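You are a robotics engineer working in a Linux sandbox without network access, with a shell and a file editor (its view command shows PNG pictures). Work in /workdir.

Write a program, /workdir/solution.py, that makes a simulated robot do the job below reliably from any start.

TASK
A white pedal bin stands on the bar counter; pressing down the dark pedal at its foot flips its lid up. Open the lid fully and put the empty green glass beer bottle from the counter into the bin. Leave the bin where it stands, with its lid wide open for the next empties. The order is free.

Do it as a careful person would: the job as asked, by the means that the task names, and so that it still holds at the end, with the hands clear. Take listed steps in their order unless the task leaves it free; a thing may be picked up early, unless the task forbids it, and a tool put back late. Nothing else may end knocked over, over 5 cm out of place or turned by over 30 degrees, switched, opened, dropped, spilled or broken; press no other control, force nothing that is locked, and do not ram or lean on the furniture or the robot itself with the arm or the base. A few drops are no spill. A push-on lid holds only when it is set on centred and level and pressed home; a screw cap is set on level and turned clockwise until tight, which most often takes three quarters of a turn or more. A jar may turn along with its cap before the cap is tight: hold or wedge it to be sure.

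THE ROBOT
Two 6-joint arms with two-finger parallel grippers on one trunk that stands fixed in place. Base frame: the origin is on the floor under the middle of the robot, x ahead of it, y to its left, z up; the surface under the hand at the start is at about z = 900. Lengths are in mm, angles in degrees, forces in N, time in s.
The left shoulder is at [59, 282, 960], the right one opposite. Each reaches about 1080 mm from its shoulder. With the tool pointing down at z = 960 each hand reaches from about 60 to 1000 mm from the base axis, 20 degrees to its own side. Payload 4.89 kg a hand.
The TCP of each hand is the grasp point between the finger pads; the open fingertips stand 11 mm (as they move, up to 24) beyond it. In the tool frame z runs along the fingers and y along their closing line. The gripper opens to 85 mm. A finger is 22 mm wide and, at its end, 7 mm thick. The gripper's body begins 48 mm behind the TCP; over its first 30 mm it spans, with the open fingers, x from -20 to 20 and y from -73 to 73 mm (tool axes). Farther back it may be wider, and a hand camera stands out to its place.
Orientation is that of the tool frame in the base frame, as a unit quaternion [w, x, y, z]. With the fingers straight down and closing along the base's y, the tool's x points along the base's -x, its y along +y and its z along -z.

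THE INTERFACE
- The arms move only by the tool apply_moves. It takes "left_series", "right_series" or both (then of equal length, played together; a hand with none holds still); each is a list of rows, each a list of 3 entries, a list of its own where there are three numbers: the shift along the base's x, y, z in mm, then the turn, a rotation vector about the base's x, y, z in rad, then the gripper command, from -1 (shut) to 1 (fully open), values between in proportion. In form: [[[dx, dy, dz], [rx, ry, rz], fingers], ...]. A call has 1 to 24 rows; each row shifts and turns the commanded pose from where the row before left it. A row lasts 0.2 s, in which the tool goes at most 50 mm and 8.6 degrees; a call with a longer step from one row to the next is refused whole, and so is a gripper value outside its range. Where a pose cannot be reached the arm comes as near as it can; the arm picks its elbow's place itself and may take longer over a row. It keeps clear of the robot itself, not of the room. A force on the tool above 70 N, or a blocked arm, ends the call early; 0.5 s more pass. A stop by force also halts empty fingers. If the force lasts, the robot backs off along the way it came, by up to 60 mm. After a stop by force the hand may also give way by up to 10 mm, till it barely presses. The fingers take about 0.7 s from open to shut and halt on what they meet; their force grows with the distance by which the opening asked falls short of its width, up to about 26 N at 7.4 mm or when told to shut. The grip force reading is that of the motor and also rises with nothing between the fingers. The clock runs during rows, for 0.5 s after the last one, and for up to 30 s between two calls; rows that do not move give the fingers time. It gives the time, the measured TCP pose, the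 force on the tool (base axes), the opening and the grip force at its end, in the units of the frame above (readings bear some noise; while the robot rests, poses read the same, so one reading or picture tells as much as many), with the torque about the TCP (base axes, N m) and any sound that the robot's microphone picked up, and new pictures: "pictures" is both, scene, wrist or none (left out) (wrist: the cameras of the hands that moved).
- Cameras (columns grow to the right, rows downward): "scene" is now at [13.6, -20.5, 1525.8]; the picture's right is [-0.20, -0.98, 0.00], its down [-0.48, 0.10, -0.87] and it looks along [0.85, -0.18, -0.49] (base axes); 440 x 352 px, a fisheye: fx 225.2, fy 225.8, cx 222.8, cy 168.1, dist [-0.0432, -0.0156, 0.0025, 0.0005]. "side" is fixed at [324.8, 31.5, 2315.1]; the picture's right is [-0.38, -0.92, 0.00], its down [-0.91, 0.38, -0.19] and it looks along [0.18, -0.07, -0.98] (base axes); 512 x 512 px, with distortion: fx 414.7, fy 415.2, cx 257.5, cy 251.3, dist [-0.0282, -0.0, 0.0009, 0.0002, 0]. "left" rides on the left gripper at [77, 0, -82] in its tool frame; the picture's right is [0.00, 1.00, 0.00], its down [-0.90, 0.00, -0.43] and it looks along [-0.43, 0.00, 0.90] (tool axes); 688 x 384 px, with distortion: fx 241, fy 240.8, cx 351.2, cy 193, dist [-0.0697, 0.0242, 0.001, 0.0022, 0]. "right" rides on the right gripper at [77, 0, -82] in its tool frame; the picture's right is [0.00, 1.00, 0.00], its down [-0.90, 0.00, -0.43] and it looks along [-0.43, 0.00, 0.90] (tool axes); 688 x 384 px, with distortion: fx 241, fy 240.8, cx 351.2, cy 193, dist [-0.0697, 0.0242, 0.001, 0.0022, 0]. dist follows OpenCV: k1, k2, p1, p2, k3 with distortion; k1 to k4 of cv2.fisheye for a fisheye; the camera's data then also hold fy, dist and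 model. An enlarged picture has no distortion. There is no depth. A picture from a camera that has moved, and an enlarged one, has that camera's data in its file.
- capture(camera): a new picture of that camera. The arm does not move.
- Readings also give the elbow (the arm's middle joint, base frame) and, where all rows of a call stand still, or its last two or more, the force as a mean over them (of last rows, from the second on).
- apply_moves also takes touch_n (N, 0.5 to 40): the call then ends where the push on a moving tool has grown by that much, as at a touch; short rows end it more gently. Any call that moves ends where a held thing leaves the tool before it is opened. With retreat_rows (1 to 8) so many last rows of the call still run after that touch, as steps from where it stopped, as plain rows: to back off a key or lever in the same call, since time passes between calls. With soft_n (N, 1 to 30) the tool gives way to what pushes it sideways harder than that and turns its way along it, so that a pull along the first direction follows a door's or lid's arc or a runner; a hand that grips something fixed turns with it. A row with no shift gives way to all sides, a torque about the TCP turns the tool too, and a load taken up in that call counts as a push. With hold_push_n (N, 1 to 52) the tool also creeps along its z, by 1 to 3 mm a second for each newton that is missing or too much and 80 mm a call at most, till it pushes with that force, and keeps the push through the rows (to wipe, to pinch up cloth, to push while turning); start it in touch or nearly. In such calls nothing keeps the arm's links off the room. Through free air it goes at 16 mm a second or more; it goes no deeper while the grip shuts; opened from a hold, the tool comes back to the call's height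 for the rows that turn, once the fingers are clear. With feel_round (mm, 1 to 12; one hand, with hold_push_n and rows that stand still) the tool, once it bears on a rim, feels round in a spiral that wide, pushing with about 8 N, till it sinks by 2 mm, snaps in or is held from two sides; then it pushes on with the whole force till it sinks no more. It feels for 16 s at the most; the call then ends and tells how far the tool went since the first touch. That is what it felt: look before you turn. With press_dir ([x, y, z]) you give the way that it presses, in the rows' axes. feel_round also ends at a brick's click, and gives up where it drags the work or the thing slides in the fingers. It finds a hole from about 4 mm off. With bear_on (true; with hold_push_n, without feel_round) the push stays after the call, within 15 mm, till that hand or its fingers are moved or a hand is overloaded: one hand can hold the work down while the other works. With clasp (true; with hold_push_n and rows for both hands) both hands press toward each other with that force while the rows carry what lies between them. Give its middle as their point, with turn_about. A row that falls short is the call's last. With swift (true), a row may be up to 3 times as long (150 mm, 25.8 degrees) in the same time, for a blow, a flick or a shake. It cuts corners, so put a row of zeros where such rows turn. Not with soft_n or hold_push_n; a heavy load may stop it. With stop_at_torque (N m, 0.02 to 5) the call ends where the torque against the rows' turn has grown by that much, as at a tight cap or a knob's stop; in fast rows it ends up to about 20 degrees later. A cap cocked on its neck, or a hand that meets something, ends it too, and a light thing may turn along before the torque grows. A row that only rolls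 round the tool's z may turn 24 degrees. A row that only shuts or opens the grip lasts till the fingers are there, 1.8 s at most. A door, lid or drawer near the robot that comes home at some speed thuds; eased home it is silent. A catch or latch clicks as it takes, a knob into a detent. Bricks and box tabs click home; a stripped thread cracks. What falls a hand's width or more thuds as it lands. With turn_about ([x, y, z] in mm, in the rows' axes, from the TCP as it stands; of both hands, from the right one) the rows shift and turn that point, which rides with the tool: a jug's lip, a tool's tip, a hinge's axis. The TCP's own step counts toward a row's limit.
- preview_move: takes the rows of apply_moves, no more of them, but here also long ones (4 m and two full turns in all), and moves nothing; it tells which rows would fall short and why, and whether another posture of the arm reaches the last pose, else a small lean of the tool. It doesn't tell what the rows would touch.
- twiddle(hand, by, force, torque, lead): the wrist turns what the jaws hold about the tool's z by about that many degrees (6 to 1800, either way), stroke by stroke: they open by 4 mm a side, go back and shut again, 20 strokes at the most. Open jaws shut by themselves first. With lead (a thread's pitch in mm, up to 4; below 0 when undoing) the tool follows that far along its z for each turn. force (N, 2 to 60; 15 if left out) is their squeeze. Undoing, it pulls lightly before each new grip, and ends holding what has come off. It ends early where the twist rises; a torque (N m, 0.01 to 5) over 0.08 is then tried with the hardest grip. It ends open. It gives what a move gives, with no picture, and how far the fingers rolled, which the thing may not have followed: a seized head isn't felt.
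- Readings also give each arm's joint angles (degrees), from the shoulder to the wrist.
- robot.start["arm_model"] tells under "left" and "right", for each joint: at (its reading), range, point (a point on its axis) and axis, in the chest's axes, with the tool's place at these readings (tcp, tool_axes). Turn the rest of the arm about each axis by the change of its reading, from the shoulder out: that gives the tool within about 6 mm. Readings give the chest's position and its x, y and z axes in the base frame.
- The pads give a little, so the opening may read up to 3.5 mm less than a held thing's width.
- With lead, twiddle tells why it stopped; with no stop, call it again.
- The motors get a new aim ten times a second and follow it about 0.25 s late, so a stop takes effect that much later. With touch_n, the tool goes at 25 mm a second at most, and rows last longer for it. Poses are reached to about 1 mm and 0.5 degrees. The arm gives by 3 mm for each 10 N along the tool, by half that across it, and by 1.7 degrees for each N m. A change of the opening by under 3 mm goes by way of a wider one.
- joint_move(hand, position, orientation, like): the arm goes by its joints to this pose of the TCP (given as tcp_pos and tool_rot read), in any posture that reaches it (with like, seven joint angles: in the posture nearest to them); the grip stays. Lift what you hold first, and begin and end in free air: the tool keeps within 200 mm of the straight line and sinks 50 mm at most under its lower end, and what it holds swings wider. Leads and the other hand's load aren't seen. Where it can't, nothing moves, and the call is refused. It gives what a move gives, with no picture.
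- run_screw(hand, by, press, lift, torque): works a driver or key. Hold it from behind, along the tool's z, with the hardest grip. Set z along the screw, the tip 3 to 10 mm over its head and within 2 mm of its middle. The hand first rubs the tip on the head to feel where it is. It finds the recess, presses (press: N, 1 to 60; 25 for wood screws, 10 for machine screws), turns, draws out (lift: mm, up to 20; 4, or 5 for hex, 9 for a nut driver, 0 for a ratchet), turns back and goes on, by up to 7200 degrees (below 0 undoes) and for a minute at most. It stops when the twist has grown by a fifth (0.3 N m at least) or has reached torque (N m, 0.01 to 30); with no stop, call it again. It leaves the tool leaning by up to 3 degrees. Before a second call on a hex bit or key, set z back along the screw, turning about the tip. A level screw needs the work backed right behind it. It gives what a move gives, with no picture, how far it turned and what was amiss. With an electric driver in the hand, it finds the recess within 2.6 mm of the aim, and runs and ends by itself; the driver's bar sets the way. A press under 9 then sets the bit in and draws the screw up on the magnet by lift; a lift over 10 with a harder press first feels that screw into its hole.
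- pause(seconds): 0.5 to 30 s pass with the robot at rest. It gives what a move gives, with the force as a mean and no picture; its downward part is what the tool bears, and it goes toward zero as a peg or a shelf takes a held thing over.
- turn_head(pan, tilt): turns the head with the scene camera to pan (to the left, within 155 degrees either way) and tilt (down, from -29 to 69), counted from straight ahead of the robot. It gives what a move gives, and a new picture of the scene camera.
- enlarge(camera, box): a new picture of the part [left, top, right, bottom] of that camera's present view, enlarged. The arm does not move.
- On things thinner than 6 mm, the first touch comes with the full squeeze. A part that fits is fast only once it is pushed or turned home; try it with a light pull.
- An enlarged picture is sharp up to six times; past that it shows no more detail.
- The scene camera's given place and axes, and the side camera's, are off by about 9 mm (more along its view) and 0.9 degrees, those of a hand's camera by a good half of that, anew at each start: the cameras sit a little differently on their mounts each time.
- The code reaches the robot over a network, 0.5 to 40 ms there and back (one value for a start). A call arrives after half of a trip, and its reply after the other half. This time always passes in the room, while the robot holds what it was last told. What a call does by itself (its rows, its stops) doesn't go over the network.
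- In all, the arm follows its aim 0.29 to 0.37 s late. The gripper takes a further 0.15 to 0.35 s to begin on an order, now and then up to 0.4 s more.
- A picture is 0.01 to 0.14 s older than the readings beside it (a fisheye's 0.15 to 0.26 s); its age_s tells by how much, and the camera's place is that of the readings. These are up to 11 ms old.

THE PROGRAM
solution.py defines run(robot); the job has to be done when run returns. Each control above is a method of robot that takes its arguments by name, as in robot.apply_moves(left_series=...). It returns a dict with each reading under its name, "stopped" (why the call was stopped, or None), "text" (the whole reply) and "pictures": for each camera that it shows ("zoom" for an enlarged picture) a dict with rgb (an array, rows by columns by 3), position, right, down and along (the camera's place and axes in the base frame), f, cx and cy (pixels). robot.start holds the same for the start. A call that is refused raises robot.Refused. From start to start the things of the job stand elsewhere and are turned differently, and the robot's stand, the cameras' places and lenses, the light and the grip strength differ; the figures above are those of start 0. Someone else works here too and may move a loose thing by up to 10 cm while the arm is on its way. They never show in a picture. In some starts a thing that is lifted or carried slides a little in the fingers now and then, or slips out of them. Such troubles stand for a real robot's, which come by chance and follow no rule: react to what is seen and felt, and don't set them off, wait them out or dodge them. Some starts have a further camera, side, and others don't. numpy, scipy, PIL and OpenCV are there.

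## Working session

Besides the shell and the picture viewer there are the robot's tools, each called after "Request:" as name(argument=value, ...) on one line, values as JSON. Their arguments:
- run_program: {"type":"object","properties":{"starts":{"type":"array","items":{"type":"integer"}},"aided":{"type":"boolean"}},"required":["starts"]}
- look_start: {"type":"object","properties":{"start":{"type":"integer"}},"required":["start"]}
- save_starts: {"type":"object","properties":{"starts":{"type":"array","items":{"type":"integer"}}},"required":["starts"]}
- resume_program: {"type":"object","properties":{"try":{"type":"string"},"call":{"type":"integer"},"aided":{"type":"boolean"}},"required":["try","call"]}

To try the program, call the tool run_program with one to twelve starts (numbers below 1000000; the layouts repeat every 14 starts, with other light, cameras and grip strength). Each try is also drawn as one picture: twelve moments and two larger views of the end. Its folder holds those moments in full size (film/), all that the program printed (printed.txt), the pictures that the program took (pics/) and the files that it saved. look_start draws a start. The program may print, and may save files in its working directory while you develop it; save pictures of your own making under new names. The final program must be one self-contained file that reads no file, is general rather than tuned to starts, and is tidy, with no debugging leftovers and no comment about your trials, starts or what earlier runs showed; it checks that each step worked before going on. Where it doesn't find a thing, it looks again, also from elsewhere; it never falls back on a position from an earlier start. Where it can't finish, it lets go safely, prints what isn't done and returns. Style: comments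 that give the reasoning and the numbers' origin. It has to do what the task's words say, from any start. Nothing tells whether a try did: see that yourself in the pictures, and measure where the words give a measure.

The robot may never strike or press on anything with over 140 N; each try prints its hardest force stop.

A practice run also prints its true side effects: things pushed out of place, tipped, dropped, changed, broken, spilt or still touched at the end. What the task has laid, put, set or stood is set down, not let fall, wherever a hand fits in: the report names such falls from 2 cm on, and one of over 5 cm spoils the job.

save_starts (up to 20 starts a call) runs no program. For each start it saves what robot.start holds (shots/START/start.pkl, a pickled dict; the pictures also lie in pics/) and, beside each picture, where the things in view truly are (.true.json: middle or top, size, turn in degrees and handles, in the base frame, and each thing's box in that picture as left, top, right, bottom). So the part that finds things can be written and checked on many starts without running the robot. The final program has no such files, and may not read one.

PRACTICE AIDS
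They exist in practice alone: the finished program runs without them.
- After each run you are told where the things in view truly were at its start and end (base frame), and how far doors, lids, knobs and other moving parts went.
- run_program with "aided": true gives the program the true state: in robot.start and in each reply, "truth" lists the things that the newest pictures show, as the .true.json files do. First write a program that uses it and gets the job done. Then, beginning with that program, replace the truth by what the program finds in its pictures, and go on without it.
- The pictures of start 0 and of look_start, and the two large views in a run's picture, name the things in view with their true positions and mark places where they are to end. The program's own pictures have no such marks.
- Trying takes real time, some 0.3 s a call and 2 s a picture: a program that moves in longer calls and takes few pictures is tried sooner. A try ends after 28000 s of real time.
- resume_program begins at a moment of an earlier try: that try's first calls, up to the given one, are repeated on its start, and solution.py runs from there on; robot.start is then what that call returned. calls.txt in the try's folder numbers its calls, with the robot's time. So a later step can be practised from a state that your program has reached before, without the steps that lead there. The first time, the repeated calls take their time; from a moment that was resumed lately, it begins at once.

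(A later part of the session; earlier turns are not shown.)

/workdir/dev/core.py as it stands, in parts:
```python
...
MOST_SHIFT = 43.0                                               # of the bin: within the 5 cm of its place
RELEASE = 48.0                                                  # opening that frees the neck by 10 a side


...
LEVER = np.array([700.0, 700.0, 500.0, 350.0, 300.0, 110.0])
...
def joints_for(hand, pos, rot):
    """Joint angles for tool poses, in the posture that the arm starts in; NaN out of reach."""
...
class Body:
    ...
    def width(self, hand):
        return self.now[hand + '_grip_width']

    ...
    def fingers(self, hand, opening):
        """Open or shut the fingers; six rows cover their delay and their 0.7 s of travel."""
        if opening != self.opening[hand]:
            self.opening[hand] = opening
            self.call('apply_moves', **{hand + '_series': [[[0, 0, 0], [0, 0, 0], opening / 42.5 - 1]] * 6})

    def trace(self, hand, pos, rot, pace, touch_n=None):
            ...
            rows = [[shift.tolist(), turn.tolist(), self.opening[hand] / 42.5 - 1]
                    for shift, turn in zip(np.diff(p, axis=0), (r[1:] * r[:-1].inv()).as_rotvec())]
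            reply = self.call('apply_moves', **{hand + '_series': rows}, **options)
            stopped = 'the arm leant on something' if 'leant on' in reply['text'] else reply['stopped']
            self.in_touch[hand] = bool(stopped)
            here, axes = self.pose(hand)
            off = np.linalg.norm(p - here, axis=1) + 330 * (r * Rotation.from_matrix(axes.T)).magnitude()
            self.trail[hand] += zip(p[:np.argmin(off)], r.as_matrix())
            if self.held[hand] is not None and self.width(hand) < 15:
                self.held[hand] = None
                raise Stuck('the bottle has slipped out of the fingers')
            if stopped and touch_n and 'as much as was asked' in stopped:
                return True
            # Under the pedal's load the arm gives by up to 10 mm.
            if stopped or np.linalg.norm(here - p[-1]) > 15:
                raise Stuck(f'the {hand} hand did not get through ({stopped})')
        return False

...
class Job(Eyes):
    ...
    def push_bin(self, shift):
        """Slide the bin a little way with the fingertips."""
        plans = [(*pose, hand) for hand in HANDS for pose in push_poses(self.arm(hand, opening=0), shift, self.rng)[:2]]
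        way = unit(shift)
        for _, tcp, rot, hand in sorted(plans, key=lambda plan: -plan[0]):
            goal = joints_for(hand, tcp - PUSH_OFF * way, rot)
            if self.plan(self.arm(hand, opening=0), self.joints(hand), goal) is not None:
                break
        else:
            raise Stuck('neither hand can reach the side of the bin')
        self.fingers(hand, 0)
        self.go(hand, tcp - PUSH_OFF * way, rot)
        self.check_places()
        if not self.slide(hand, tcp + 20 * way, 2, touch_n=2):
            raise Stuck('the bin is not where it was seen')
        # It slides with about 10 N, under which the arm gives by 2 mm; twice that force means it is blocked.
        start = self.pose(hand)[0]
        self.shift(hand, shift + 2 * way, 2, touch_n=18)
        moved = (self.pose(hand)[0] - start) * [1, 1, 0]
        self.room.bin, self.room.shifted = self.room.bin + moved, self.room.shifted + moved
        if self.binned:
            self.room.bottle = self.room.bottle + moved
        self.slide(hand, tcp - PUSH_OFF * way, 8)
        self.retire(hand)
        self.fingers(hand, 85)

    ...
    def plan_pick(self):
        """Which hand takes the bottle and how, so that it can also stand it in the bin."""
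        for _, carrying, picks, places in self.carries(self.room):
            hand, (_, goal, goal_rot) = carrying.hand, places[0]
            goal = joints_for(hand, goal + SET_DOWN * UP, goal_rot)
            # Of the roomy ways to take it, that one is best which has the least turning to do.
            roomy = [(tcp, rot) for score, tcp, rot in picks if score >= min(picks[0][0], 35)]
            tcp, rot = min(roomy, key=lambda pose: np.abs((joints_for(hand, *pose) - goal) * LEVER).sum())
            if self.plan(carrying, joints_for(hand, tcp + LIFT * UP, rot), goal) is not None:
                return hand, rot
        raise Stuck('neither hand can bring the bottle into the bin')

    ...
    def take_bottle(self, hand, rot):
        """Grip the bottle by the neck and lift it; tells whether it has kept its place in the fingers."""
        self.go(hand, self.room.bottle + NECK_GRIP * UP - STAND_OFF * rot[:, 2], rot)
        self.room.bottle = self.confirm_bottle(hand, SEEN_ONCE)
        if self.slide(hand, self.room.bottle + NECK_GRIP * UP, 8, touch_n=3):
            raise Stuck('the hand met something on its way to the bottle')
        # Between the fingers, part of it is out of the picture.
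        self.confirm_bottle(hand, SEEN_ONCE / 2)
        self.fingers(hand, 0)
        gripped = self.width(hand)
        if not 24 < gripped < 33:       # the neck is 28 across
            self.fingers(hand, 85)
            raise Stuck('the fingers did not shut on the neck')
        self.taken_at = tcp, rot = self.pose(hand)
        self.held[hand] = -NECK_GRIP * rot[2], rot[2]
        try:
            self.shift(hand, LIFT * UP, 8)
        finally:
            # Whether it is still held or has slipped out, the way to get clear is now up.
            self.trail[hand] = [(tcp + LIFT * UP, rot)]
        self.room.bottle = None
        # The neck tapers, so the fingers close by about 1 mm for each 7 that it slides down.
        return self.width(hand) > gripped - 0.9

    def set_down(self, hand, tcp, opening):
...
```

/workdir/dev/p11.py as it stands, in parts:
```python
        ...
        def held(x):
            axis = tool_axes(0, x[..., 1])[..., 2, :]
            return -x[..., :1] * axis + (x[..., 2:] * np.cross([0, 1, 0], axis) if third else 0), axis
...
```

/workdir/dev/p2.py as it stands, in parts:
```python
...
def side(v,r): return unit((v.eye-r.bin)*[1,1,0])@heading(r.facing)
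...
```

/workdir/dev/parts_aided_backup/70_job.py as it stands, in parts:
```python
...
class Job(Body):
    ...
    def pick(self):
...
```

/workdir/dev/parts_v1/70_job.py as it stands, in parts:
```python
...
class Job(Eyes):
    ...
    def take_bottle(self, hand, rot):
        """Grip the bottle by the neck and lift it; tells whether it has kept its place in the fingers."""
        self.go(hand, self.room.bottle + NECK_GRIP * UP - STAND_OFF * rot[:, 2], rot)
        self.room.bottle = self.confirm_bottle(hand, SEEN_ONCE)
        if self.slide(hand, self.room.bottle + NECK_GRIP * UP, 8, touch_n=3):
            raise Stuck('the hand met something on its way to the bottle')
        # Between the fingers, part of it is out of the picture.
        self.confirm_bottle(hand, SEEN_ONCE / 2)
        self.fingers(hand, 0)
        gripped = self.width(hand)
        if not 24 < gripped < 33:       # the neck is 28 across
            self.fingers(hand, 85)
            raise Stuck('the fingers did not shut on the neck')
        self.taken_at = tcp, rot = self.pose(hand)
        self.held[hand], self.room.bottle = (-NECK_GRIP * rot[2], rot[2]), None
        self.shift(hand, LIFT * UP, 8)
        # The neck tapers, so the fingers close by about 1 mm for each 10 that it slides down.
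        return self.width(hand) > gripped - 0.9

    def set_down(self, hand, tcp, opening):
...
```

```bash
cd /workdir/dev; python3 - <<'E'
p='parts/10_const.py'; s=open(p).read()
s=s.replace('''RELEASE = 48.0                                                  # opening that frees the neck by 10 a side
''','''
# Openings of the fingers for the neck, which is 27.5 across where it is gripped. Asking for 7.4 less gives the
# full force; asking for less still would only squeeze a slipping bottle out like a pip. RELEASE frees it by 10 a side.
GRIP, RELEASE = 20.0, 48.0
''')
open(p,'w').write(s)
p='parts/60_body.py'; s=open(p).read()
s=s.replace('''            if self.held[hand] is not None and self.width(hand) < 15:
''','''            if self.held[hand] is not None and ('left the tool' in reply['text'] or self.width(hand) < GRIP + 1):
''')
open(p,'w').write(s)
p='parts/70_job.py'; s=open(p).read()
s=s.replace('''        self.fingers(hand, 0)
        gripped = self.width(hand)
        if not 24 < gripped < 33:       # the neck is 28 across
''','''        self.fingers(hand, GRIP)
        if not 24 < self.width(hand) < 33:
''')
s=s.replace('''        # The neck tapers, so the fingers close by about 1 mm for each 7 that it slides down.
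        return self.width(hand) > gripped - 0.9
''','''        # The neck tapers, so the fingers close by about 1 mm for each 10 that it slides down.
        return self.width(hand) > 25.8
''')
s=s.replace('''            # Of the roomy ways to take it, that one is best which has the least turning to do.
            roomy = [(tcp, rot) for score, tcp, rot in picks if score >= min(picks[0][0], 35)]
            tcp, rot = min(roomy, key=lambda pose: np.abs((joints_for(hand, *pose) - goal) * LEVER).sum())
''','''            # Of the roomy ways to take it, that one is best which has the least turning to do. A bottle that
            # slips out falls the way that the fingers point, so they should not point at the counter's near edge.
            roomy = [(np.abs((joints_for(hand, tcp, rot) - goal) * LEVER).sum() + 1500 * max(-rot[0, 2], 0), tcp, rot)
                     for score, tcp, rot in picks if score >= min(picks[0][0], 35)]
            _, tcp, rot = min(roomy, key=lambda pick: pick[0])
''')
open(p,'w').write(s)
E
./build.sh dbg.py; grep -n "GRIP\b" core.py | grep -v NECK; (python3 t_mock.py 0 1 2 > o1.txt &  python3 t_mock.py 3 5 11 > o2.txt; wait); cat o1.txt o2.txt
```

```text
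48:GRIP, RELEASE = 20.0, 48.0
991:            if self.held[hand] is not None and ('left the tool' in reply['text'] or self.width(hand) < GRIP + 1):
1362:        self.fingers(hand, GRIP)
layout 0
  open left az-95 t44 clear [19.]
    route left len 1280 clear 15 strain 0.61 3.2s
  place left 20 az-105 t35 [ -6. -44. 226.]
    route left len 1240 clear 15 strain 0.71 2.6s
  left (0, 0)
  30s
layout 1
  shift [18.  0.] [21, 21]
  open left az-81 t25 clear [25.]
  shift [-6. 38.] [0, 21]
    route left len 1088 clear 14 strain 0.74 2.8s
  place left 13 az-51 t35 [ 11. -35. 226.]
    route left len 1072 clear 14 strain 0.75 4.1s
    route left len 1080 clear 15 strain 0.00 0.7s
  shift [ -4. -44.] [22, 8]
  left [ 8. -6.]
  79s
layout 2
  open right az-1 t25 clear [25.]
    route right len 1216 clear 35 strain 0.72 2.0s
  place right 10 az116 t25 [-19.  -1. 226.]
    route right len 1200 clear 34 strain 0.74 1.1s
  left (0, 0)
  22s
layout 3
  shift [-2. 16.] [0, 21]
  open right az22 t30 clear [25.]
    route right len 632 clear 34 strain 0.81 1.8s
  place right 27 az-0 t0 [  1.  17. 226.]
    route right len 600 clear 29 strain 0.89 1.6s
  shift [  2. -16.] [21, 8]
  left [0. 0.]
  45s
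layout 5
  shift [ 0. 24.] [0, 21]
  open left az-99 t38 clear [22.]
    route left len 1176 clear 30 strain 0.53 4.1s
  place left 26 az-116 t35 [-10. -55. 226.]
    route left len 1176 clear 28 strain 0.50 2.7s
  shift [  0. -24.] [19, 0]
  left [0. 0.]
  34s
layout 11
  shift [-12.  12.] [0, 10]
  open left az-73 t22 clear [25.]
    route right len 1360 clear 19 strain 0.70 4.5s
  place right 12 az40 t35 [ 23.  24. 226.]
    route right len 1336 clear 20 strain 0.74 3.0s
  left [-12.  12.]
  33s
```

Request:
run_program(starts=[34,35,37,38,40,42,47,53,57])

```text
start 34: the program ran to its end; ended at 336 s after 113 calls; force stops 0; side effects: none; picture: runs/035_start34/film.png
truly, at the start (base frame, mm): pedal bin lid middle [712.0, -50.0, 1263.0], turned to -0.0 degrees (shut 0.0, open 94.0); empty beer bottle middle [481.0, -114.0, 1014.0], turned 69.0 degrees; pedal bin middle [713.0, -50.0, 1072.0], turned -90.0 degrees; paper cup middle [534.0, 402.0, 933.0], turned -90.0 degrees; paper napkins middle [650.0, 150.0, 966.0], turned -70.0 degrees; marker pen middle [541.0, 216.0, 909.0], turned 5.0 degrees; cream bowl middle [631.0, 326.0, 928.0], turned -90.0 degrees; order pad middle [404.0, 277.0, 904.0], turned -110.0 degrees; bar lamp switch middle [640.0, -371.0, 919.0], turned to 10.0 degrees (shut -10.0, open 10.0); olive money case lid middle [590.0, 521.0, 979.0], turned to -0.0 degrees (shut 0.0, open 95.0); sticky notes middle [496.0, 114.0, 905.0], turned -80.0 degrees; napkin holder middle [650.0, 150.0, 947.0], turned -70.0 degrees; yellow token tin lid middle [429.0, 529.0, 969.0], turned to -0.0 degrees (shut 0.0, open 95.0); pedal middle [563.0, -50.0, 939.0], turned to -0.0 degrees (shut 0.0, open 6.0); olive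 money case middle [591.0, 521.0, 935.0], turned -86.0 degrees; yellow token tin middle [430.0, 529.0, 930.0], turned -86.0 degrees
truly, at the end (base frame, mm): pedal bin lid middle [861.0, -50.0, 1374.0], turned to 94.0 degrees (shut 0.0, open 94.0); empty beer bottle middle [709.0, -64.0, 1038.0], turned 109.0 degrees; pedal bin middle [713.0, -50.0, 1072.0], turned -90.0 degrees
truly, parts that move: pedal bin lid turns from 0 (shut) to 94 (open) degrees: -0 at the start, -0 to 94 on the way, 94 at the end; bar lamp switch turns from -10 (shut) to 10 (open) degrees: 10 at the start, 10 to 10 on the way, 10 at the end; olive money case lid turns from 0 (shut) to 95 (open) degrees: -0 at the start, -0 to -0 on the way, -0 at the end; yellow token tin lid turns from 0 (shut) to 95 (open) degrees: -0 at the start, -0 to -0 on the way, -0 at the end; pedal turns from 0 (shut) to 6 (open) degrees: -0 at the start, -0 to 6.5 on the way, -0 at the end
open_lid t 36.9
press_pedal left [544. -39. 970.] t 71.1
  heard click 80.7
  -> None 0.0 [  1.  -0. -34.]
ease_lid_over right t 124.5
take_bottle left t 210.0
w27.3@1229   -> True 27.3 
carry_in left 0 t 255.7
w26.6@1501 w26.6@1220 w26.6@1172 set_down left [ 711.  -60. 1126.] 48.0 t 271.2
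w26.6@1172 w26.6@1145 w26.6@1130 w26.6@1130 w26.6@1129 w26.6@1129 The bottle is in the bin, and the lid is open.
cpu 73

start 35: the program ran to its end; ended at 325 s after 108 calls; force stops 0; side effects: none; picture: runs/035_start35/film.png
truly, at the start (base frame, mm): pedal bin lid middle [658.0, -100.0, 1263.0], turned to -0.0 degrees (shut 0.0, open 94.0); empty beer bottle middle [420.0, -336.0, 1014.0], turned -61.0 degrees; pedal bin middle [659.0, -100.0, 1072.0], turned -90.0 degrees; paper cup middle [480.0, 352.0, 933.0], turned -90.0 degrees; cream bowl middle [576.0, 276.0, 928.0], turned -90.0 degrees; olive money case lid middle [536.0, 471.0, 979.0], turned to -0.0 degrees (shut 0.0, open 95.0); paper napkins middle [596.0, 100.0, 966.0], turned -70.0 degrees; marker pen middle [486.0, 166.0, 909.0], turned 5.0 degrees; pedal middle [509.0, -100.0, 939.0], turned to -0.0 degrees (shut 0.0, open 6.0); yellow token tin lid middle [375.0, 479.0, 969.0], turned to -0.0 degrees (shut 0.0, open 95.0); olive money case middle [537.0, 471.0, 935.0], turned -86.0 degrees; order pad middle [350.0, 227.0, 904.0], turned -110.0 degrees; napkin holder middle [596.0, 100.0, 947.0], turned -70.0 degrees; bar lamp switch middle [690.0, -421.0, 919.0], turned to 10.0 degrees (shut -10.0, open 10.0); yellow token tin middle [376.0, 479.0, 930.0], turned -86.0 degrees; paper cup middle [660.0, 505.0, 943.0], turned -90.0 degrees
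truly, at the end (base frame, mm): pedal bin lid middle [807.0, -100.0, 1374.0], turned to 94.0 degrees (shut 0.0, open 94.0); empty beer bottle middle [656.0, -108.0, 1038.0], turned 2.0 degrees; pedal bin middle [659.0, -100.0, 1072.0], turned -90.0 degrees
truly, parts that move: pedal bin lid turns from 0 (shut) to 94 (open) degrees: -0 at the start, -0 to 94 on the way, 94 at the end; olive money case lid turns from 0 (shut) to 95 (open) degrees: -0 at the start, -0 to -0 on the way, -0 at the end; pedal turns from 0 (shut) to 6 (open) degrees: -0 at the start, -0 to 6.5 on the way, -0 at the end; yellow token tin lid turns from 0 (shut) to 95 (open) degrees: -0 at the start, -0 to -0 on the way, -0 at the end; bar lamp switch turns from -10 (shut) to 10 (open) degrees: 10 at the start, 10 to 10 on the way, 10 at the end
open_lid t 36.6
press_pedal left [489. -96. 969.] t 72.2
  heard click 81.5
  -> None 0.0 [  0.  -0. -30.]
ease_lid_over right t 105.3
take_bottle right t 200.0
w29.1@1226   -> True 29.1 
carry_in right 0 t 243.6
w29.1@1273 w29.1@1490 w29.1@1216 w29.1@1172 set_down right [ 657. -109. 1126.] 48.0 t 260.7
w29.1@1172 w29.1@1144 w29.1@1125 w29.1@1126 w29.1@1125 w29.1@1125 The bottle is in the bin, and the lid is open.
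cpu 72

start 37: the program ran to its end; ended at 299 s after 101 calls; force stops 0; side effects: none; picture: runs/035_start37/film.png
truly, at the start (base frame, mm): pedal bin lid middle [697.0, -100.0, 1263.0], turned to -0.0 degrees (shut 0.0, open 94.0); empty beer bottle middle [460.0, -100.0, 1014.0], turned -9.0 degrees; pedal bin middle [698.0, -100.0, 1072.0], turned -90.0 degrees; paper cup middle [519.0, 352.0, 933.0], turned -90.0 degrees; olive money case lid middle [575.0, 471.0, 979.0], turned to -0.0 degrees (shut 0.0, open 95.0); cream bowl middle [616.0, 276.0, 928.0], turned -90.0 degrees; marker pen middle [526.0, 166.0, 909.0], turned 5.0 degrees; yellow token tin lid middle [414.0, 479.0, 969.0], turned to -0.0 degrees (shut 0.0, open 95.0); paper napkins middle [644.0, 105.0, 966.0], turned -70.0 degrees; pedal middle [548.0, -100.0, 939.0], turned to -0.0 degrees (shut 0.0, open 6.0); order pad middle [389.0, 227.0, 904.0], turned -110.0 degrees; bar lamp switch middle [640.0, -421.0, 919.0], turned to 10.0 degrees (shut -10.0, open 10.0); olive money case middle [576.0, 471.0, 935.0], turned -86.0 degrees; yellow token tin middle [415.0, 479.0, 930.0], turned -86.0 degrees; napkin holder middle [644.0, 105.0, 947.0], turned -70.0 degrees; sticky notes middle [481.0, 64.0, 905.0], turned -80.0 degrees
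truly, at the end (base frame, mm): pedal bin lid middle [846.0, -100.0, 1374.0], turned to 94.0 degrees (shut 0.0, open 94.0); empty beer bottle middle [692.0, -105.0, 1038.0], turned 18.0 degrees; pedal bin middle [698.0, -100.0, 1072.0], turned -90.0 degrees
truly, parts that move: pedal bin lid turns from 0 (shut) to 94 (open) degrees: -0 at the start, -0 to 94 on the way, 94 at the end; olive money case lid turns from 0 (shut) to 95 (open) degrees: -0 at the start, -0 to -0 on the way, -0 at the end; yellow token tin lid turns from 0 (shut) to 95 (open) degrees: -0 at the start, -0 to -0 on the way, -0 at the end; pedal turns from 0 (shut) to 6 (open) degrees: -0 at the start, -0 to 6.5 on the way, -0 at the end; bar lamp switch turns from -10 (shut) to 10 (open) degrees: 10 at the start, 10 to 10 on the way, 10 at the end
open_lid t 35.9
press_pedal right [ 536. -144.  969.] t 68.4
  heard click 77.9
  -> None 0.1 [  1.  -0. -33.]
ease_lid_over left t 97.8
take_bottle left t 177.3
w28.7@1227   -> True 28.7 
carry_in left 0 t 222.6
w28.1@1509 w26.4@1217 w26.4@1171 set_down left [ 699. -105. 1126.] 48.0 t 236.3
w26.4@1172 w26.4@1143 w26.4@1134 w26.4@1134 w26.4@1134 w26.4@1134 The bottle is in the bin, and the lid is open.
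cpu 73

start 38: the program ran to its end; ended at 306 s after 104 calls; force stops 0; side effects: none; picture: runs/035_start38/film.png
truly, at the start (base frame, mm): pedal bin lid middle [751.0, -100.0, 1263.0], turned to -0.0 degrees (shut 0.0, open 94.0); empty beer bottle middle [540.0, -305.0, 1014.0], turned -118.0 degrees; pedal bin middle [752.0, -100.0, 1072.0], turned -90.0 degrees; paper cup middle [572.0, 352.0, 933.0], turned -90.0 degrees; yellow token tin lid middle [467.0, 479.0, 969.0], turned to -0.0 degrees (shut 0.0, open 95.0); olive money case lid middle [628.0, 471.0, 979.0], turned to -0.0 degrees (shut 0.0, open 95.0); order pad middle [442.0, 227.0, 904.0], turned -110.0 degrees; cream bowl middle [669.0, 276.0, 928.0], turned -90.0 degrees; marker pen middle [579.0, 166.0, 909.0], turned 5.0 degrees; pedal middle [602.0, -100.0, 939.0], turned to -0.0 degrees (shut 0.0, open 6.0); paper napkins middle [697.0, 105.0, 966.0], turned -70.0 degrees; yellow token tin middle [468.0, 479.0, 930.0], turned -86.0 degrees; olive money case middle [629.0, 471.0, 935.0], turned -86.0 degrees; bar lamp switch middle [690.0, -421.0, 919.0], turned to 10.0 degrees (shut -10.0, open 10.0); sticky notes middle [534.0, 64.0, 905.0], turned -80.0 degrees; napkin holder middle [697.0, 105.0, 947.0], turned -70.0 degrees
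truly, at the end (base frame, mm): pedal bin lid middle [900.0, -100.0, 1374.0], turned to 94.0 degrees (shut 0.0, open 94.0); empty beer bottle middle [746.0, -120.0, 1038.0], turned -121.0 degrees; pedal bin middle [752.0, -100.0, 1072.0], turned -90.0 degrees
truly, parts that move: pedal bin lid turns from 0 (shut) to 94 (open) degrees: -0 at the start, -0 to 94 on the way, 94 at the end; yellow token tin lid turns from 0 (shut) to 95 (open) degrees: -0 at the start, -0 to -0 on the way, -0 at the end; olive money case lid turns from 0 (shut) to 95 (open) degrees: -0 at the start, -0 to -0 on the way, -0 at the end; pedal turns from 0 (shut) to 6 (open) degrees: -0 at the start, -0 to 6.5 on the way, -0 at the end; bar lamp switch turns from -10 (shut) to 10 (open) degrees: 10 at the start, 10 to 10 on the way, 10 at the end
open_lid t 36.3
press_pedal left [ 585. -103.  972.] t 66.1
  heard click 75.5
  -> None 0.0 [  2.   1. -32.]
ease_lid_over right t 95.6
take_bottle left t 173.8
w28.9@1226   -> True 28.9 
carry_in left 0 t 216.8
w28.9@1283 w28.9@1429 w27.8@1501 w27.8@1426 w27.8@1220 w27.8@1173 set_down left [ 762. -136. 1126.] 48.0 t 241.9
w27.8@1172 w27.8@1144 w27.8@1127 w27.8@1127 w27.8@1127 w27.8@1127 The bottle is in the bin, and the lid is open.
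cpu 64

start 40: the program ran to its end; ended at 299 s after 102 calls; force stops 0; side effects: none; picture: runs/035_start40/film.png
truly, at the start (base frame, mm): pedal bin lid middle [736.0, -50.0, 1263.0], turned to -0.0 degrees (shut 0.0, open 94.0); empty beer bottle middle [461.0, -53.0, 1014.0], turned 106.0 degrees; pedal bin middle [737.0, -50.0, 1072.0], turned -90.0 degrees; paper cup middle [558.0, 402.0, 933.0], turned -90.0 degrees; marker pen middle [565.0, 216.0, 909.0], turned 5.0 degrees; paper napkins middle [674.0, 150.0, 966.0], turned -70.0 degrees; order pad middle [428.0, 277.0, 904.0], turned -110.0 degrees; cream bowl middle [655.0, 326.0, 928.0], turned -90.0 degrees; olive money case lid middle [614.0, 521.0, 979.0], turned to -0.0 degrees (shut 0.0, open 95.0); yellow token tin lid middle [453.0, 529.0, 969.0], turned to -0.0 degrees (shut 0.0, open 95.0); sticky notes middle [520.0, 114.0, 905.0], turned -80.0 degrees; bar lamp switch middle [690.0, -371.0, 919.0], turned to 10.0 degrees (shut -10.0, open 10.0); napkin holder middle [674.0, 150.0, 947.0], turned -70.0 degrees; pedal middle [587.0, -50.0, 939.0], turned to -0.0 degrees (shut 0.0, open 6.0); yellow token tin middle [454.0, 529.0, 930.0], turned -86.0 degrees; olive money case middle [615.0, 521.0, 935.0], turned -86.0 degrees
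truly, at the end (base frame, mm): pedal bin lid middle [885.0, -50.0, 1374.0], turned to 94.0 degrees (shut 0.0, open 94.0); empty beer bottle middle [727.0, -62.0, 1038.0], turned 151.0 degrees; pedal bin middle [737.0, -50.0, 1072.0], turned -90.0 degrees
truly, parts that move: pedal bin lid turns from 0 (shut) to 94 (open) degrees: -0 at the start, -0 to 94 on the way, 94 at the end; olive money case lid turns from 0 (shut) to 95 (open) degrees: -0 at the start, -0 to -0 on the way, -0 at the end; yellow token tin lid turns from 0 (shut) to 95 (open) degrees: -0 at the start, -0 to -0 on the way, -0 at the end; bar lamp switch turns from -10 (shut) to 10 (open) degrees: 10 at the start, 10 to 10 on the way, 10 at the end; pedal turns from 0 (shut) to 6 (open) degrees: -0 at the start, -0 to 6.5 on the way, -0 at the end
open_lid t 36.4
press_pedal right [574. -91. 970.] t 66.0
  heard click 75.7
  -> None 0.1 [  0.  -0. -34.]
ease_lid_over left t 96.1
take_bottle left t 176.5
w28.1@1227   -> True 28.1 
carry_in left 0 t 220.6
w28.1@1251 w26.6@1504 w26.6@1216 w26.6@1172 set_down left [ 736.  -59. 1126.] 48.0 t 236.1
w26.6@1172 w26.6@1144 w26.6@1136 w26.6@1136 w26.6@1136 w26.6@1136 The bottle is in the bin, and the lid is open.
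cpu 68

start 42: the program ran to its end; ended at 352 s after 116 calls; force stops 0; side effects: none; picture: runs/035_start42/film.png
truly, at the start (base frame, mm): pedal bin lid middle [729.0, -83.0, 1263.0], turned to -0.0 degrees (shut 0.0, open 94.0); empty beer bottle middle [267.0, 10.0, 1014.0], turned -16.0 degrees; pedal bin middle [728.0, -83.0, 1072.0], turned 96.0 degrees; paper cup middle [543.0, 402.0, 933.0], turned -90.0 degrees; paper napkins middle [659.0, 150.0, 966.0], turned -70.0 degrees; marker pen middle [550.0, 216.0, 909.0], turned 5.0 degrees; cream bowl middle [640.0, 326.0, 928.0], turned -90.0 degrees; order pad middle [413.0, 277.0, 904.0], turned -110.0 degrees; bar lamp switch middle [640.0, -371.0, 919.0], turned to 10.0 degrees (shut -10.0, open 10.0); olive money case lid middle [599.0, 521.0, 979.0], turned to -0.0 degrees (shut 0.0, open 95.0); sticky notes middle [505.0, 114.0, 905.0], turned -80.0 degrees; yellow token tin lid middle [438.0, 529.0, 969.0], turned to -0.0 degrees (shut 0.0, open 95.0); napkin holder middle [659.0, 150.0, 947.0], turned -70.0 degrees; olive money case middle [600.0, 521.0, 935.0], turned -86.0 degrees; yellow token tin middle [439.0, 529.0, 930.0], turned -86.0 degrees
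truly, at the end (base frame, mm): pedal bin lid middle [581.0, -98.0, 1374.0], turned to 94.0 degrees (shut 0.0, open 94.0); empty beer bottle middle [735.0, -130.0, 1038.0], turned 152.0 degrees; pedal bin middle [728.0, -83.0, 1072.0], turned 96.0 degrees
truly, parts that move: pedal bin lid turns from 0 (shut) to 94 (open) degrees: -0 at the start, -0 to 94 on the way, 94 at the end; bar lamp switch turns from -10 (shut) to 10 (open) degrees: 10 at the start, 10 to 10 on the way, 10 at the end; olive money case lid turns from 0 (shut) to 95 (open) degrees: -0 at the start, -0 to -0 on the way, -0 at the end; yellow token tin lid turns from 0 (shut) to 95 (open) degrees: -0 at the start, -0 to -0 on the way, -0 at the end; pedal turns from 0 (shut) to 6 (open) degrees: -0 at the start, -0 to 6.5 on the way, -0 at the end
open_lid t 36.1
press_pedal left [891. -42. 967.] t 66.2
  heard click 75.7
  -> None 0.0 [ -1.  -0. -32.]
ease_lid_over right t 118.4
take_bottle left t 198.8
w26.7@1228   -> True 26.7 
carry_in left 0 t 245.3
w26.7@1260 w26.7@1317 w26.7@1490 w26.7@1467 w26.7@1323 w26.7@1172 set_down left [ 737. -135. 1126.] 48.0 t 283.7
w26.7@1172 w26.7@1143 w26.7@1127 w26.7@1127 w26.7@1127 w26.7@1127 The bottle is in the bin, and the lid is open.
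cpu 67

start 47: the program ran to its end; ended at 485 s after 166 calls; force stops 0; side effects: none; picture: runs/035_start47/film.png
truly, at the start (base frame, mm): pedal bin lid middle [702.0, -82.0, 1263.0], turned to -0.0 degrees (shut 0.0, open 94.0); empty beer bottle middle [424.0, -122.0, 1014.0], turned 151.0 degrees; pedal bin middle [701.0, -82.0, 1072.0], turned 93.0 degrees; paper cup middle [571.0, 402.0, 933.0], turned -90.0 degrees; order pad middle [441.0, 277.0, 904.0], turned -110.0 degrees; marker pen middle [578.0, 216.0, 909.0], turned 5.0 degrees; cream bowl middle [668.0, 326.0, 928.0], turned -90.0 degrees; paper napkins middle [696.0, 155.0, 966.0], turned -70.0 degrees; yellow token tin lid middle [466.0, 529.0, 969.0], turned to -0.0 degrees (shut 0.0, open 95.0); olive money case lid middle [627.0, 521.0, 979.0], turned to -0.0 degrees (shut 0.0, open 95.0); sticky notes middle [533.0, 114.0, 905.0], turned -80.0 degrees; bar lamp switch middle [690.0, -371.0, 919.0], turned to 10.0 degrees (shut -10.0, open 10.0); napkin holder middle [696.0, 155.0, 947.0], turned -70.0 degrees; yellow token tin middle [467.0, 529.0, 930.0], turned -86.0 degrees; olive money case middle [628.0, 521.0, 935.0], turned -86.0 degrees
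truly, at the end (base frame, mm): pedal bin lid middle [554.0, -86.0, 1374.0], turned to 94.0 degrees (shut 0.0, open 94.0); empty beer bottle middle [682.0, -132.0, 1038.0], turned 135.0 degrees; pedal bin middle [702.0, -80.0, 1072.0], turned 92.0 degrees
truly, parts that move: pedal bin lid turns from 0 (shut) to 94 (open) degrees: -0 at the start, -0 to 94 on the way, 94 at the end; yellow token tin lid turns from 0 (shut) to 95 (open) degrees: -0 at the start, -0 to -0 on the way, -0 at the end; olive money case lid turns from 0 (shut) to 95 (open) degrees: -0 at the start, -0 to -0 on the way, -0 at the end; bar lamp switch turns from -10 (shut) to 10 (open) degrees: 10 at the start, 10 to 10 on the way, 10 at the end; pedal turns from 0 (shut) to 6 (open) degrees: -0 at the start, -0 to 6.5 on the way, -0 at the end
push_bin [ 0. 24.  0.] t 36.4
open_lid t 119.7
press_pedal left [861. -19. 968.] t 144.5
  heard click 154.2
  -> None 0.2 [ -0.   0. -32.]
ease_lid_over right t 194.3
take_bottle left t 286.1
w27.1@1227   -> True 27.1 
carry_in left 0 t 331.7
w27.1@1274 w27.1@1523 w27.1@1208 w27.1@1173 set_down left [ 688. -111. 1126.] 48.0 t 350.2
w27.1@1173 w27.1@1144 w27.1@1127 w27.1@1127 w27.1@1127 w27.1@1127 push_bin [  0. -23.   0.] t 414.6
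The bottle is in the bin, and the lid is open.
cpu 94

start 53: the program ran to its end; ended at 452 s after 151 calls; force stops 0; side effects: none; picture: runs/035_start53/film.png
truly, at the start (base frame, mm): pedal bin lid middle [545.0, -105.0, 1263.0], turned to -0.0 degrees (shut 0.0, open 94.0); empty beer bottle middle [570.0, -326.0, 1014.0], turned 102.0 degrees; pedal bin middle [545.0, -106.0, 1072.0], turned -166.0 degrees; paper cup middle [578.0, 402.0, 933.0], turned -90.0 degrees; order pad middle [448.0, 277.0, 904.0], turned -110.0 degrees; marker pen middle [584.0, 216.0, 909.0], turned 5.0 degrees; paper napkins middle [694.0, 150.0, 966.0], turned -70.0 degrees; cream bowl middle [674.0, 326.0, 928.0], turned -90.0 degrees; yellow token tin lid middle [473.0, 529.0, 969.0], turned to -0.0 degrees (shut 0.0, open 95.0); sticky notes middle [540.0, 114.0, 905.0], turned -80.0 degrees; olive money case lid middle [634.0, 521.0, 979.0], turned to -0.0 degrees (shut 0.0, open 95.0); pedal middle [508.0, 39.0, 939.0], turned to -0.0 degrees (shut 0.0, open 6.0); napkin holder middle [694.0, 150.0, 947.0], turned -70.0 degrees; yellow token tin middle [474.0, 529.0, 930.0], turned -86.0 degrees; olive money case middle [635.0, 521.0, 935.0], turned -86.0 degrees; bar lamp switch middle [690.0, -371.0, 919.0], turned to 10.0 degrees (shut -10.0, open 10.0)
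truly, at the end (base frame, mm): pedal bin lid middle [569.0, -239.0, 1374.0], turned to 94.0 degrees (shut 0.0, open 94.0); empty beer bottle middle [550.0, -76.0, 1038.0], turned 16.0 degrees; pedal bin middle [533.0, -96.0, 1072.0], turned -166.0 degrees
truly, parts that move: pedal bin lid turns from 0 (shut) to 94 (open) degrees: -0 at the start, -0 to 94 on the way, 94 at the end; yellow token tin lid turns from 0 (shut) to 95 (open) degrees: -0 at the start, -0 to -0 on the way, -0 at the end; olive money case lid turns from 0 (shut) to 95 (open) degrees: -0 at the start, -0 to -0 on the way, -0 at the end; pedal turns from 0 (shut) to 6 (open) degrees: -0 at the start, -0 to 5.2 on the way, -0 at the end; bar lamp switch turns from -10 (shut) to 10 (open) degrees: 10 at the start, 10 to 10 on the way, 10 at the end
push_bin [-16.   8.   0.] t 35.9
Setback: neither hand can reach the side of the bin.
recover t 35.9
push_bin [-14.  12.   0.] t 88.8
open_lid t 169.4
press_pedal left [494.  69. 969.] t 194.4
  heard click 203.7
  -> None 0.3 [  0.   0. -24.]
ease_lid_over right t 233.5
take_bottle right t 318.0
w26.1@1227   -> True 26.1 
carry_in right 0 t 362.9
w26.1@1267 w26.1@1488 w26.1@1246 w25.5@1172 set_down right [ 555.  -71. 1126.] 48.0 t 383.9
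w25.5@1172 w25.5@1144 w25.5@1139 w25.5@1140 w25.5@1139 w25.5@1139 The bottle is in the bin, and the lid is open.
The bin stays 16 mm from where it stood, to leave its lid room.
cpu 100

start 57: the program ran to its end; ended at 702 s after 226 calls; force stops 0; side effects: none; picture: runs/035_start57/film.png
truly, at the start (base frame, mm): pedal bin lid middle [802.0, -163.0, 1263.0], turned to -0.0 degrees (shut 0.0, open 94.0); empty beer bottle middle [305.0, -31.0, 1014.0], turned -60.0 degrees; pedal bin middle [802.0, -164.0, 1072.0], turned -178.0 degrees; paper cup middle [560.0, 352.0, 933.0], turned -90.0 degrees; olive money case lid middle [616.0, 471.0, 979.0], turned to -0.0 degrees (shut 0.0, open 95.0); yellow token tin lid middle [455.0, 479.0, 969.0], turned to -0.0 degrees (shut 0.0, open 95.0); cream bowl middle [657.0, 276.0, 928.0], turned -90.0 degrees; order pad middle [430.0, 227.0, 904.0], turned -110.0 degrees; marker pen middle [567.0, 166.0, 909.0], turned 5.0 degrees; paper napkins middle [676.0, 100.0, 966.0], turned -70.0 degrees; yellow token tin middle [456.0, 479.0, 930.0], turned -86.0 degrees; olive money case middle [617.0, 471.0, 935.0], turned -86.0 degrees; bar lamp switch middle [690.0, -421.0, 919.0], turned to 10.0 degrees (shut -10.0, open 10.0); sticky notes middle [522.0, 64.0, 905.0], turned -80.0 degrees; napkin holder middle [676.0, 100.0, 947.0], turned -70.0 degrees; cash box lid middle [421.0, 637.0, 1005.0], turned to -0.0 degrees (shut 0.0, open 100.0)
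truly, at the end (base frame, mm): pedal bin lid middle [813.0, -315.0, 1374.0], turned to 94.0 degrees (shut 0.0, open 94.0); empty beer bottle middle [828.0, -185.0, 1038.0], turned 172.0 degrees; pedal bin middle [806.0, -167.0, 1072.0], turned -177.0 degrees
truly, parts that move: pedal bin lid turns from 0 (shut) to 94 (open) degrees: -0 at the start, -0 to 94 on the way, 94 at the end; olive money case lid turns from 0 (shut) to 95 (open) degrees: -0 at the start, -0 to -0 on the way, -0 at the end; yellow token tin lid turns from 0 (shut) to 95 (open) degrees: -0 at the start, -0 to -0 on the way, -0 at the end; bar lamp switch turns from -10 (shut) to 10 (open) degrees: 10 at the start, 10 to 10 on the way, 10 at the end; cash box lid turns from 0 (shut) to 100 (open) degrees: -0 at the start, -0 to -0 on the way, -0 at the end; pedal turns from 0 (shut) to 6 (open) degrees: -0 at the start, -0 to 6.5 on the way, -0 at the end
push_bin [16.  6.  0.] t 36.4
open_lid t 121.6
press_pedal left [812.   9. 972.] t 143.4
  heard click 153.2
  -> None 0.2 [ -0.  -0. -33.]
ease_lid_over right t 195.8
push_bin [-6. 35.  0.] t 285.0
take_bottle left t 410.3
w26.4@1227   -> True 26.4 
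carry_in left 0 t 453.3
w26.4@1258 w26.4@1277 w26.4@1455 w26.4@1492 w26.4@1404 w26.4@1293 w25.9@1172 set_down left [ 839. -146. 1126.] 48.0 t 495.3
w25.9@1172 w25.9@1145 w25.9@1135 w25.9@1135 push_bin [ -1. -39.   0.] t 561.9
push_bin [ -7. -16.   0.] t 632.0
The bottle is in the bin, and the lid is open.
cpu 162
```

```bash
cd /workdir/dev; grep -l "swift" *.py ../runs/*/solution.py; for f in exp1.py exp2.py exp3.py exp4.py; do echo "== $f"; head -c 1500 $f; done; ls ../runs | head -40
```

```text
exp1.py
../runs/005_start7/solution.py
../runs/006_start7/solution.py
== exp1.py
def run(robot):
    J = Job(robot); J.grip['left']=0
    def state(tag):
        t={t['name']: t for t in J.now.get('truth',[])}
        print(tag, J.now['time_s'], (J.now['stopped'] or '')[:90], J.now.get('heard'), J.now['left_force'], J.now['left_tcp_pos'], [(v.get('now'),v['centre'],v.get('tilt')) for k,v in t.items() if 'bin' in k or k=='pedal'])
    p0=J.pose('left')[0]
    for up,steps in ((30,[66]),(30,[75,-15]),(30,[90,-40]),(60,[100,-10]),(60,[120,-50]),(60,[140,-80]),(30,[120,-80])):
        J.line('left',p0+up*UP,pace=10); J.line('left',p0+up*UP,pace=10,pictures='scene'); state('  up')
        if [t for t in J.now['truth'] if t['name']=='pedal bin lid'][0]['now']>60: break
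        J.call('apply_moves',left_series=[[[0,0,-s],[0,0,0],-1] for s in steps],pictures='scene',swift=max(steps)>50); state((up,steps))
== exp2.py
def lid_point(room,angle,a,v,b):
    t=np.radians(angle); f=heading(room.facing)
    return room.bin+np.multiply.outer(-BIN_R+a*np.cos(t)-b*np.sin(t),f)+np.multiply.outer(v,np.cross(UP,f))+np.multiply.outer(1249+a*np.sin(t)+b*np.cos(t),UP)
def run(robot):
    J = Job(robot); J.grip['left']=0
    room=J.room=Room([659,-100],np.pi,[690,-421]); room.bottle=(np.array([420,-336,900.]),UP); room.lid=(68,)
    room.clutter=np.array([[596,60,900,596,140,1000,40],[380,480,930,700,480,930,110.]])
    def state(tag):
        t={t['name']: t for t in J.now.get('truth',[])}
        print(tag, J.now['time_s'], (J.now['stopped'] or '')[:60], J.now.get('heard'), J.now['right_force'], J.now['right_tcp_pos'], [(v.get('now'),v['centre'],v.get('tilt')) for k,v in t.items() if 'bin' in k or 'beer' in k])
    hand='right'
    def look(cam,target,zoom=None):
        cam=np.array(cam,float); d=unit(np.array(target,float)-cam)
        C=tool_axes(np.degrees(np.arctan2(d[1],d[0])),np.degrees(np.arccos(-d[2])),np.arange(-180,180,15))
        R=C@Rotation.from_euler('y',25.5,degrees=True).as_matrix()
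        q=joints_for(hand,cam-R@[77,0,-82],R); mv=J.mover(hand); c=mv.clearance(q); k=np.argmax(np.minimum(c,35)-np.nan_to_num(np.abs(q[:,5]))*3); print('look',c[k])
        if c[k]<15: return
        J.go(mv,q[k],pictures='wrist'); J.call('enlarge',camera=hand,box=zoom or [180,95,520,290])
    look([440,-450,1330],[700,-340,1280]); look([640,-650,1330],[700,-340,1280]); look([560,-330,1500],[700,-340,1250]== exp3.py

def run(robot):
    job = Job(robot)
    orig = job.call
    def call(control, **args):
        if control == 'apply_moves':
            a = {k: v for k, v in args.items() if 'series' in k}
            rows = list(a.values())[0]
            print(len(rows), np.linalg.norm(rows[5][0]).round(1), np.degrees(np.linalg.norm(rows[5][1])).round(1), robot.preview_move(**a)['text'][:300])
        t = job.now['time_s']; r = orig(control, **args)
        print('   ', r['stopped'], round(r['time_s'] - t, 1), r['left_joint angles'])
        return r
    job.call = call
    p0, r0 = job.pose('left')
    for pace in (40, 30, 20, 40):
        for goal in ((np.array([380, 330, 1400.]), tool_axes(-55, 42)), (p0, r0)):
            path = route(job.arm('left'), job.joints('left'), joints_for('left', *goal), job.rng)
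            try:
                job.trace('left', *links('left', resample(path, 6))[:2], pace)
            except Stuck as e:
                print('STUCK', pace)
== exp4.py

def run(robot):
    job = Job(robot); job.opening = dict(left=0, right=0)
    for k in range(14):
        job.call('apply_moves', left_series=[[[0, 0, -1], [0, 0, 0], -1]] * 2 + [[[0, 0, 0], [0, 0, 0], -1]] * 3, pictures='scene')
        t = {t['name']: t for t in job.now['truth']}
        f = job.now['left_mean force']; b = t['pedal bin']
        print(job.now['left_tcp_pos'], f, t['pedal bin lid']['now'], b['centre'], b['yaw'], b['tilt'])
        if f[2] > 45: break
    job.call('enlarge', camera='right', box=[0, 60, 300, 260])
002_start13
003_start7
004_start7
005_start7
006_start7
007_start7
008_start2
008_start5
009_start5
010_start2
011_start5
012_start2
013_start2
014_start1
014_start2
014_start5
015_start5
016_start1
018_start0
018_start3
018_start5
019_start0
019_start1
019_start11
019_start8
020_start2
021_start2
022_start2
023_start15
023_start18
023_start20
023_start21
023_start23
023_start24
023_start25
023_start26
024_start27
024_start28
025_start29
025_start31
```

```bash
cd /workdir/runs; cat 005_start7/printed.txt | cut -c1-330; echo; cat 006_start7/printed.txt | cut -c1-330; tail -12 005_start7/solution.py | cut -c1-300
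```

```text
[49, -14] 21.1 None click [1.9, 1.2, 10.2] [488.4, -99.5, 940.1] [(68.2, [751.0, -100.0, 1371.0], None), (None, [659.0, -100.0, 1072.0], 0), (6.5, [510.0, -100.0, 911.0], None)]
  later 22.7 None None [1.5, 1.3, 10.3] [488.4, -99.5, 940.1] [(68.2, [750.0, -100.0, 1371.0], None), (None, [659.0, -100.0, 1072.0], 0), (6.5, [510.0, -100.0, 911.0], None)]
  up 26.6 None None [-0.6, -0.7, 0.4] [487.7, -99.3, 969.9] [(-0.0, [658.0, -100.0, 1263.0], None), (None, [659.0, -100.0, 1072.0], 0), (0.0, [509.0, -100.0, 939.0], None)]
[25, 25, -15] 27.9 stopped in row 3 (left hand): the force on the tool passed its limit at 70 N (the readings are from after the stop); the commanded pose is now the measured one click [-1.1, 0.7, 0.2] [488.8, -99.3, 940.1] [(68.5, [751.0, -100.0, 1371.0], None), (None, [659.0, -100.0, 1072.0], 0), (6.5, [510.0, -100.0, 911.0], 
  later 29.4 None None [0.3, 0.1, 3.4] [488.8, -99.4, 940.6] [(67.1, [748.0, -100.0, 1371.0], None), (None, [659.0, -100.0, 1072.0], 0), (6.4, [510.0, -100.0, 912.0], None)]
  up 33.3 None None [-0.3, 0.7, 0.2] [486.7, -99.8, 970.0] [(-0.0, [658.0, -100.0, 1263.0], None), (None, [659.0, -100.0, 1072.0], 0), (-0.0, [509.0, -100.0, 939.0], None)]
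[30, 30, -25] 34.5 None click [2.3, 1.3, 9.5] [488.3, -100.4, 939.8] [(73.8, [763.0, -99.0, 1374.0], None), (None, [660.0, -100.0, 1072.0], 0), (6.5, [511.0, -101.0, 911.0], None)]
  later 36.0 None None [2.0, 0.3, 9.4] [488.3, -100.4, 939.8] [(68.2, [751.0, -99.0, 1371.0], None), (None, [660.0, -100.0, 1072.0], 0), (6.5, [511.0, -101.0, 911.0], None)]
  up 39.9 None None [-0.3, 0.3, 0.6] [487.1, -99.3, 969.9] [(-0.0, [659.0, -100.0, 1263.0], None), (None, [660.0, -100.0, 1072.0], 0), (0.0, [510.0, -101.0, 939.0], None)]
[20, 49, -34] 41.2 stopped in row 3 (left hand): the force on the tool passed its limit at 70 N (the readings are from after the stop); the commanded pose is now the measured one click [-1.5, -0.2, 2.3] [487.6, -100.4, 939.8] [(78.1, [773.0, -99.0, 1375.0], None), (None, [660.0, -100.0, 1072.0], 0), (6.5, [512.0, -101.0, 911.0],
  later 42.7 None None [-1.5, -0.6, 2.8] [487.6, -100.3, 939.8] [(78.0, [773.0, -99.0, 1375.0], None), (None, [660.0, -100.0, 1072.0], 0), (6.5, [512.0, -101.0, 911.0], None)]
  up 46.6 None None [-0.1, 0.2, 0.7] [487.3, -99.3, 969.6] [(77.9, [773.0, -99.0, 1375.0], None), (None, [660.0, -100.0, 1072.0], 0), (-0.0, [510.0, -101.0, 939.0], None)]
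[80, -45] 47.5 stopped in row 2 (left hand): the force on the tool passed its limit at 70 N (the readings are from after the stop); the commanded pose is now the measured one click [-1.5, -0.7, 5.1] [487.3, -100.5, 939.6] [(77.3, [772.0, -99.0, 1375.0], None), (None, [661.0, -100.0, 1072.0], 0), (6.5, [512.0, -101.0, 911.0], Non
  later 49.0 None None [0.7, -0.3, 2.1] [488.2, -100.9, 939.7] [(77.2, [772.0, -99.0, 1375.0], None), (None, [661.0, -100.0, 1072.0], 0), (6.5, [512.0, -101.0, 911.0], None)]
  up 52.9 None None [-0.2, 0.7, 0.2] [487.7, -98.7, 969.6] [(77.1, [772.0, -99.0, 1375.0], None), (None, [661.0, -100.0, 1072.0], 0), (-0.0, [511.0, -101.0, 939.0], None)]

  up 23.4  None [0.8, 0.2, 1.4] [487.9, -99.3, 999.4] [(-0.0, [658.0, -100.0, 1263.0], None), (None, [659.0, -100.0, 1072.0], 0), (-0.0, [509.0, -100.0, 939.0], None)]
(30, [66]) 24.2  click [4.6, -2.8, 10.7] [489.1, -100.6, 941.5] [(64.6, [743.0, -100.0, 1369.0], None), (None, [660.0, -100.0, 1072.0], 0), (6.2, [511.0, -100.0, 913.0], None)]
  up 27.9  None [-1.0, -0.6, -0.2] [487.3, -99.8, 999.8] [(-0.0, [659.0, -100.0, 1263.0], None), (None, [660.0, -100.0, 1072.0], 0), (-0.0, [510.0, -100.0, 939.0], None)]
(30, [75, -15]) 28.9  click [1.2, -2.5, 7.6] [488.0, -99.7, 943.9] [(59.7, [734.0, -99.0, 1365.0], None), (None, [660.0, -100.0, 1072.0], 0), (5.7, [511.0, -101.0, 915.0], None)]
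  up 32.5  None [0.0, 0.6, 0.8] [487.5, -99.2, 1000.3] [(-0.0, [659.0, -100.0, 1263.0], None), (None, [660.0, -100.0, 1072.0], 0), (-0.0, [510.0, -101.0, 939.0], None)]
(30, [90, -40]) 33.5 stopped in row 2 (left hand): the force on the tool passed its limit at 70 N (the readings thud [-1.6, 0.5, 4.6] [488.0, -99.3, 969.8] [(-0.0, [659.0, -100.0, 1263.0], None), (None, [660.0, -100.0, 1072.0], 0), (0.0, [510.0, -101.0, 939.0], None)]
  up 37.3  None [0.1, 0.1, -0.9] [487.6, -99.1, 1029.2] [(-0.0, [659.0, -100.0, 1263.0], None), (None, [660.0, -100.0, 1072.0], 0), (-0.0, [510.0, -101.0, 939.0], None)]
(60, [100, -10]) 38.5 stopped in row 2 (left hand): the force on the tool passed its limit at 70 N (the readings thud [-0.6, -0.1, 3.6] [488.4, -99.4, 969.7] [(-0.0, [660.0, -100.0, 1263.0], None), (None, [661.0, -100.0, 1072.0], 0), (0.0, [511.0, -101.0, 939.0], None)]
  up 42.3  None [-0.3, -0.1, 0.3] [487.5, -100.2, 1030.3] [(-0.0, [660.0, -100.0, 1263.0], None), (None, [661.0, -100.0, 1072.0], 0), (-0.0, [511.0, -101.0, 939.0], None)]
(60, [120, -50]) 43.3 stopped in row 2 (left hand): the force on the tool passed its limit at 70 N (the readings thud [-0.9, 0.5, 4.9] [487.6, -100.7, 970.0] [(-0.0, [660.0, -100.0, 1263.0], None), (None, [661.0, -100.0, 1072.0], 0), (0.0, [511.0, -101.0, 939.0], None)]
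  up 46.9  None [0.4, 0.1, 0.8] [487.7, -99.8, 1030.6] [(-0.0, [660.0, -100.0, 1263.0], None), (None, [661.0, -100.0, 1072.0], 0), (-0.0, [511.0, -101.0, 939.0], None)]
(60, [140, -80]) 47.9 stopped in row 2 (left hand): the force on the tool passed its limit at 70 N (the readings thud [-0.2, 0.8, 7.8] [488.6, -101.0, 969.8] [(-0.0, [661.0, -99.0, 1263.0], None), (None, [662.0, -99.0, 1072.0], 0), (0.0, [512.0, -101.0, 939.0], None)]
  up 51.1  None [-0.1, -0.8, 0.4] [487.9, -99.0, 999.6] [(-0.0, [661.0, -99.0, 1263.0], None), (None, [662.0, -99.0, 1072.0], 0), (-0.0, [512.0, -101.0, 939.0], None)]
(30, [120, -80]) 52.1 stopped in row 2 (left hand): the force on the tool passed its limit at 78 N (the readings None [-1.5, 0.5, 8.2] [489.2, -101.4, 962.2] [(16.8, [672.0, -98.0, 1299.0], None), (None, [663.0, -98.0, 1072.0], 0), (1.6, [513.0, -102.0, 932.0], None)]

def run(robot):
    J = Job(robot); J.grip['left']=0
    def state(tag):
        t={t['name']: t for t in J.now.get('truth',[])}
        print(tag, J.now['time_s'], J.now['stopped'], J.now.get('heard'), J.now['left_force'], J.now['left_tcp_pos'], [(v.get('now'),v['centre'],v.get('tilt')) for k,v in t.items() if 'bin' in k or k=='pedal'])
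    p0=J.pose('left')[0]
    for steps in ([49,-14],[25,25,-15],[30,30,-25],[20,49,-34],[80,-45]):
        J.call('apply_moves',left_series=[[[0,0,-s],[0,0,0],-1] for s in steps],pictures='scene',swift=max(steps)>50); state(steps)
        J.call('pause',seconds=1); J.call('capture',camera='scene'); state('  later')
        J.line('left',p0+8*UP,pace=6); J.line('left',p0,pace=6,pictures='scene'); state('  up')
        if [t for t in J.now['truth'] if t['name']=='pedal bin lid'][0]['now']>80: break
```

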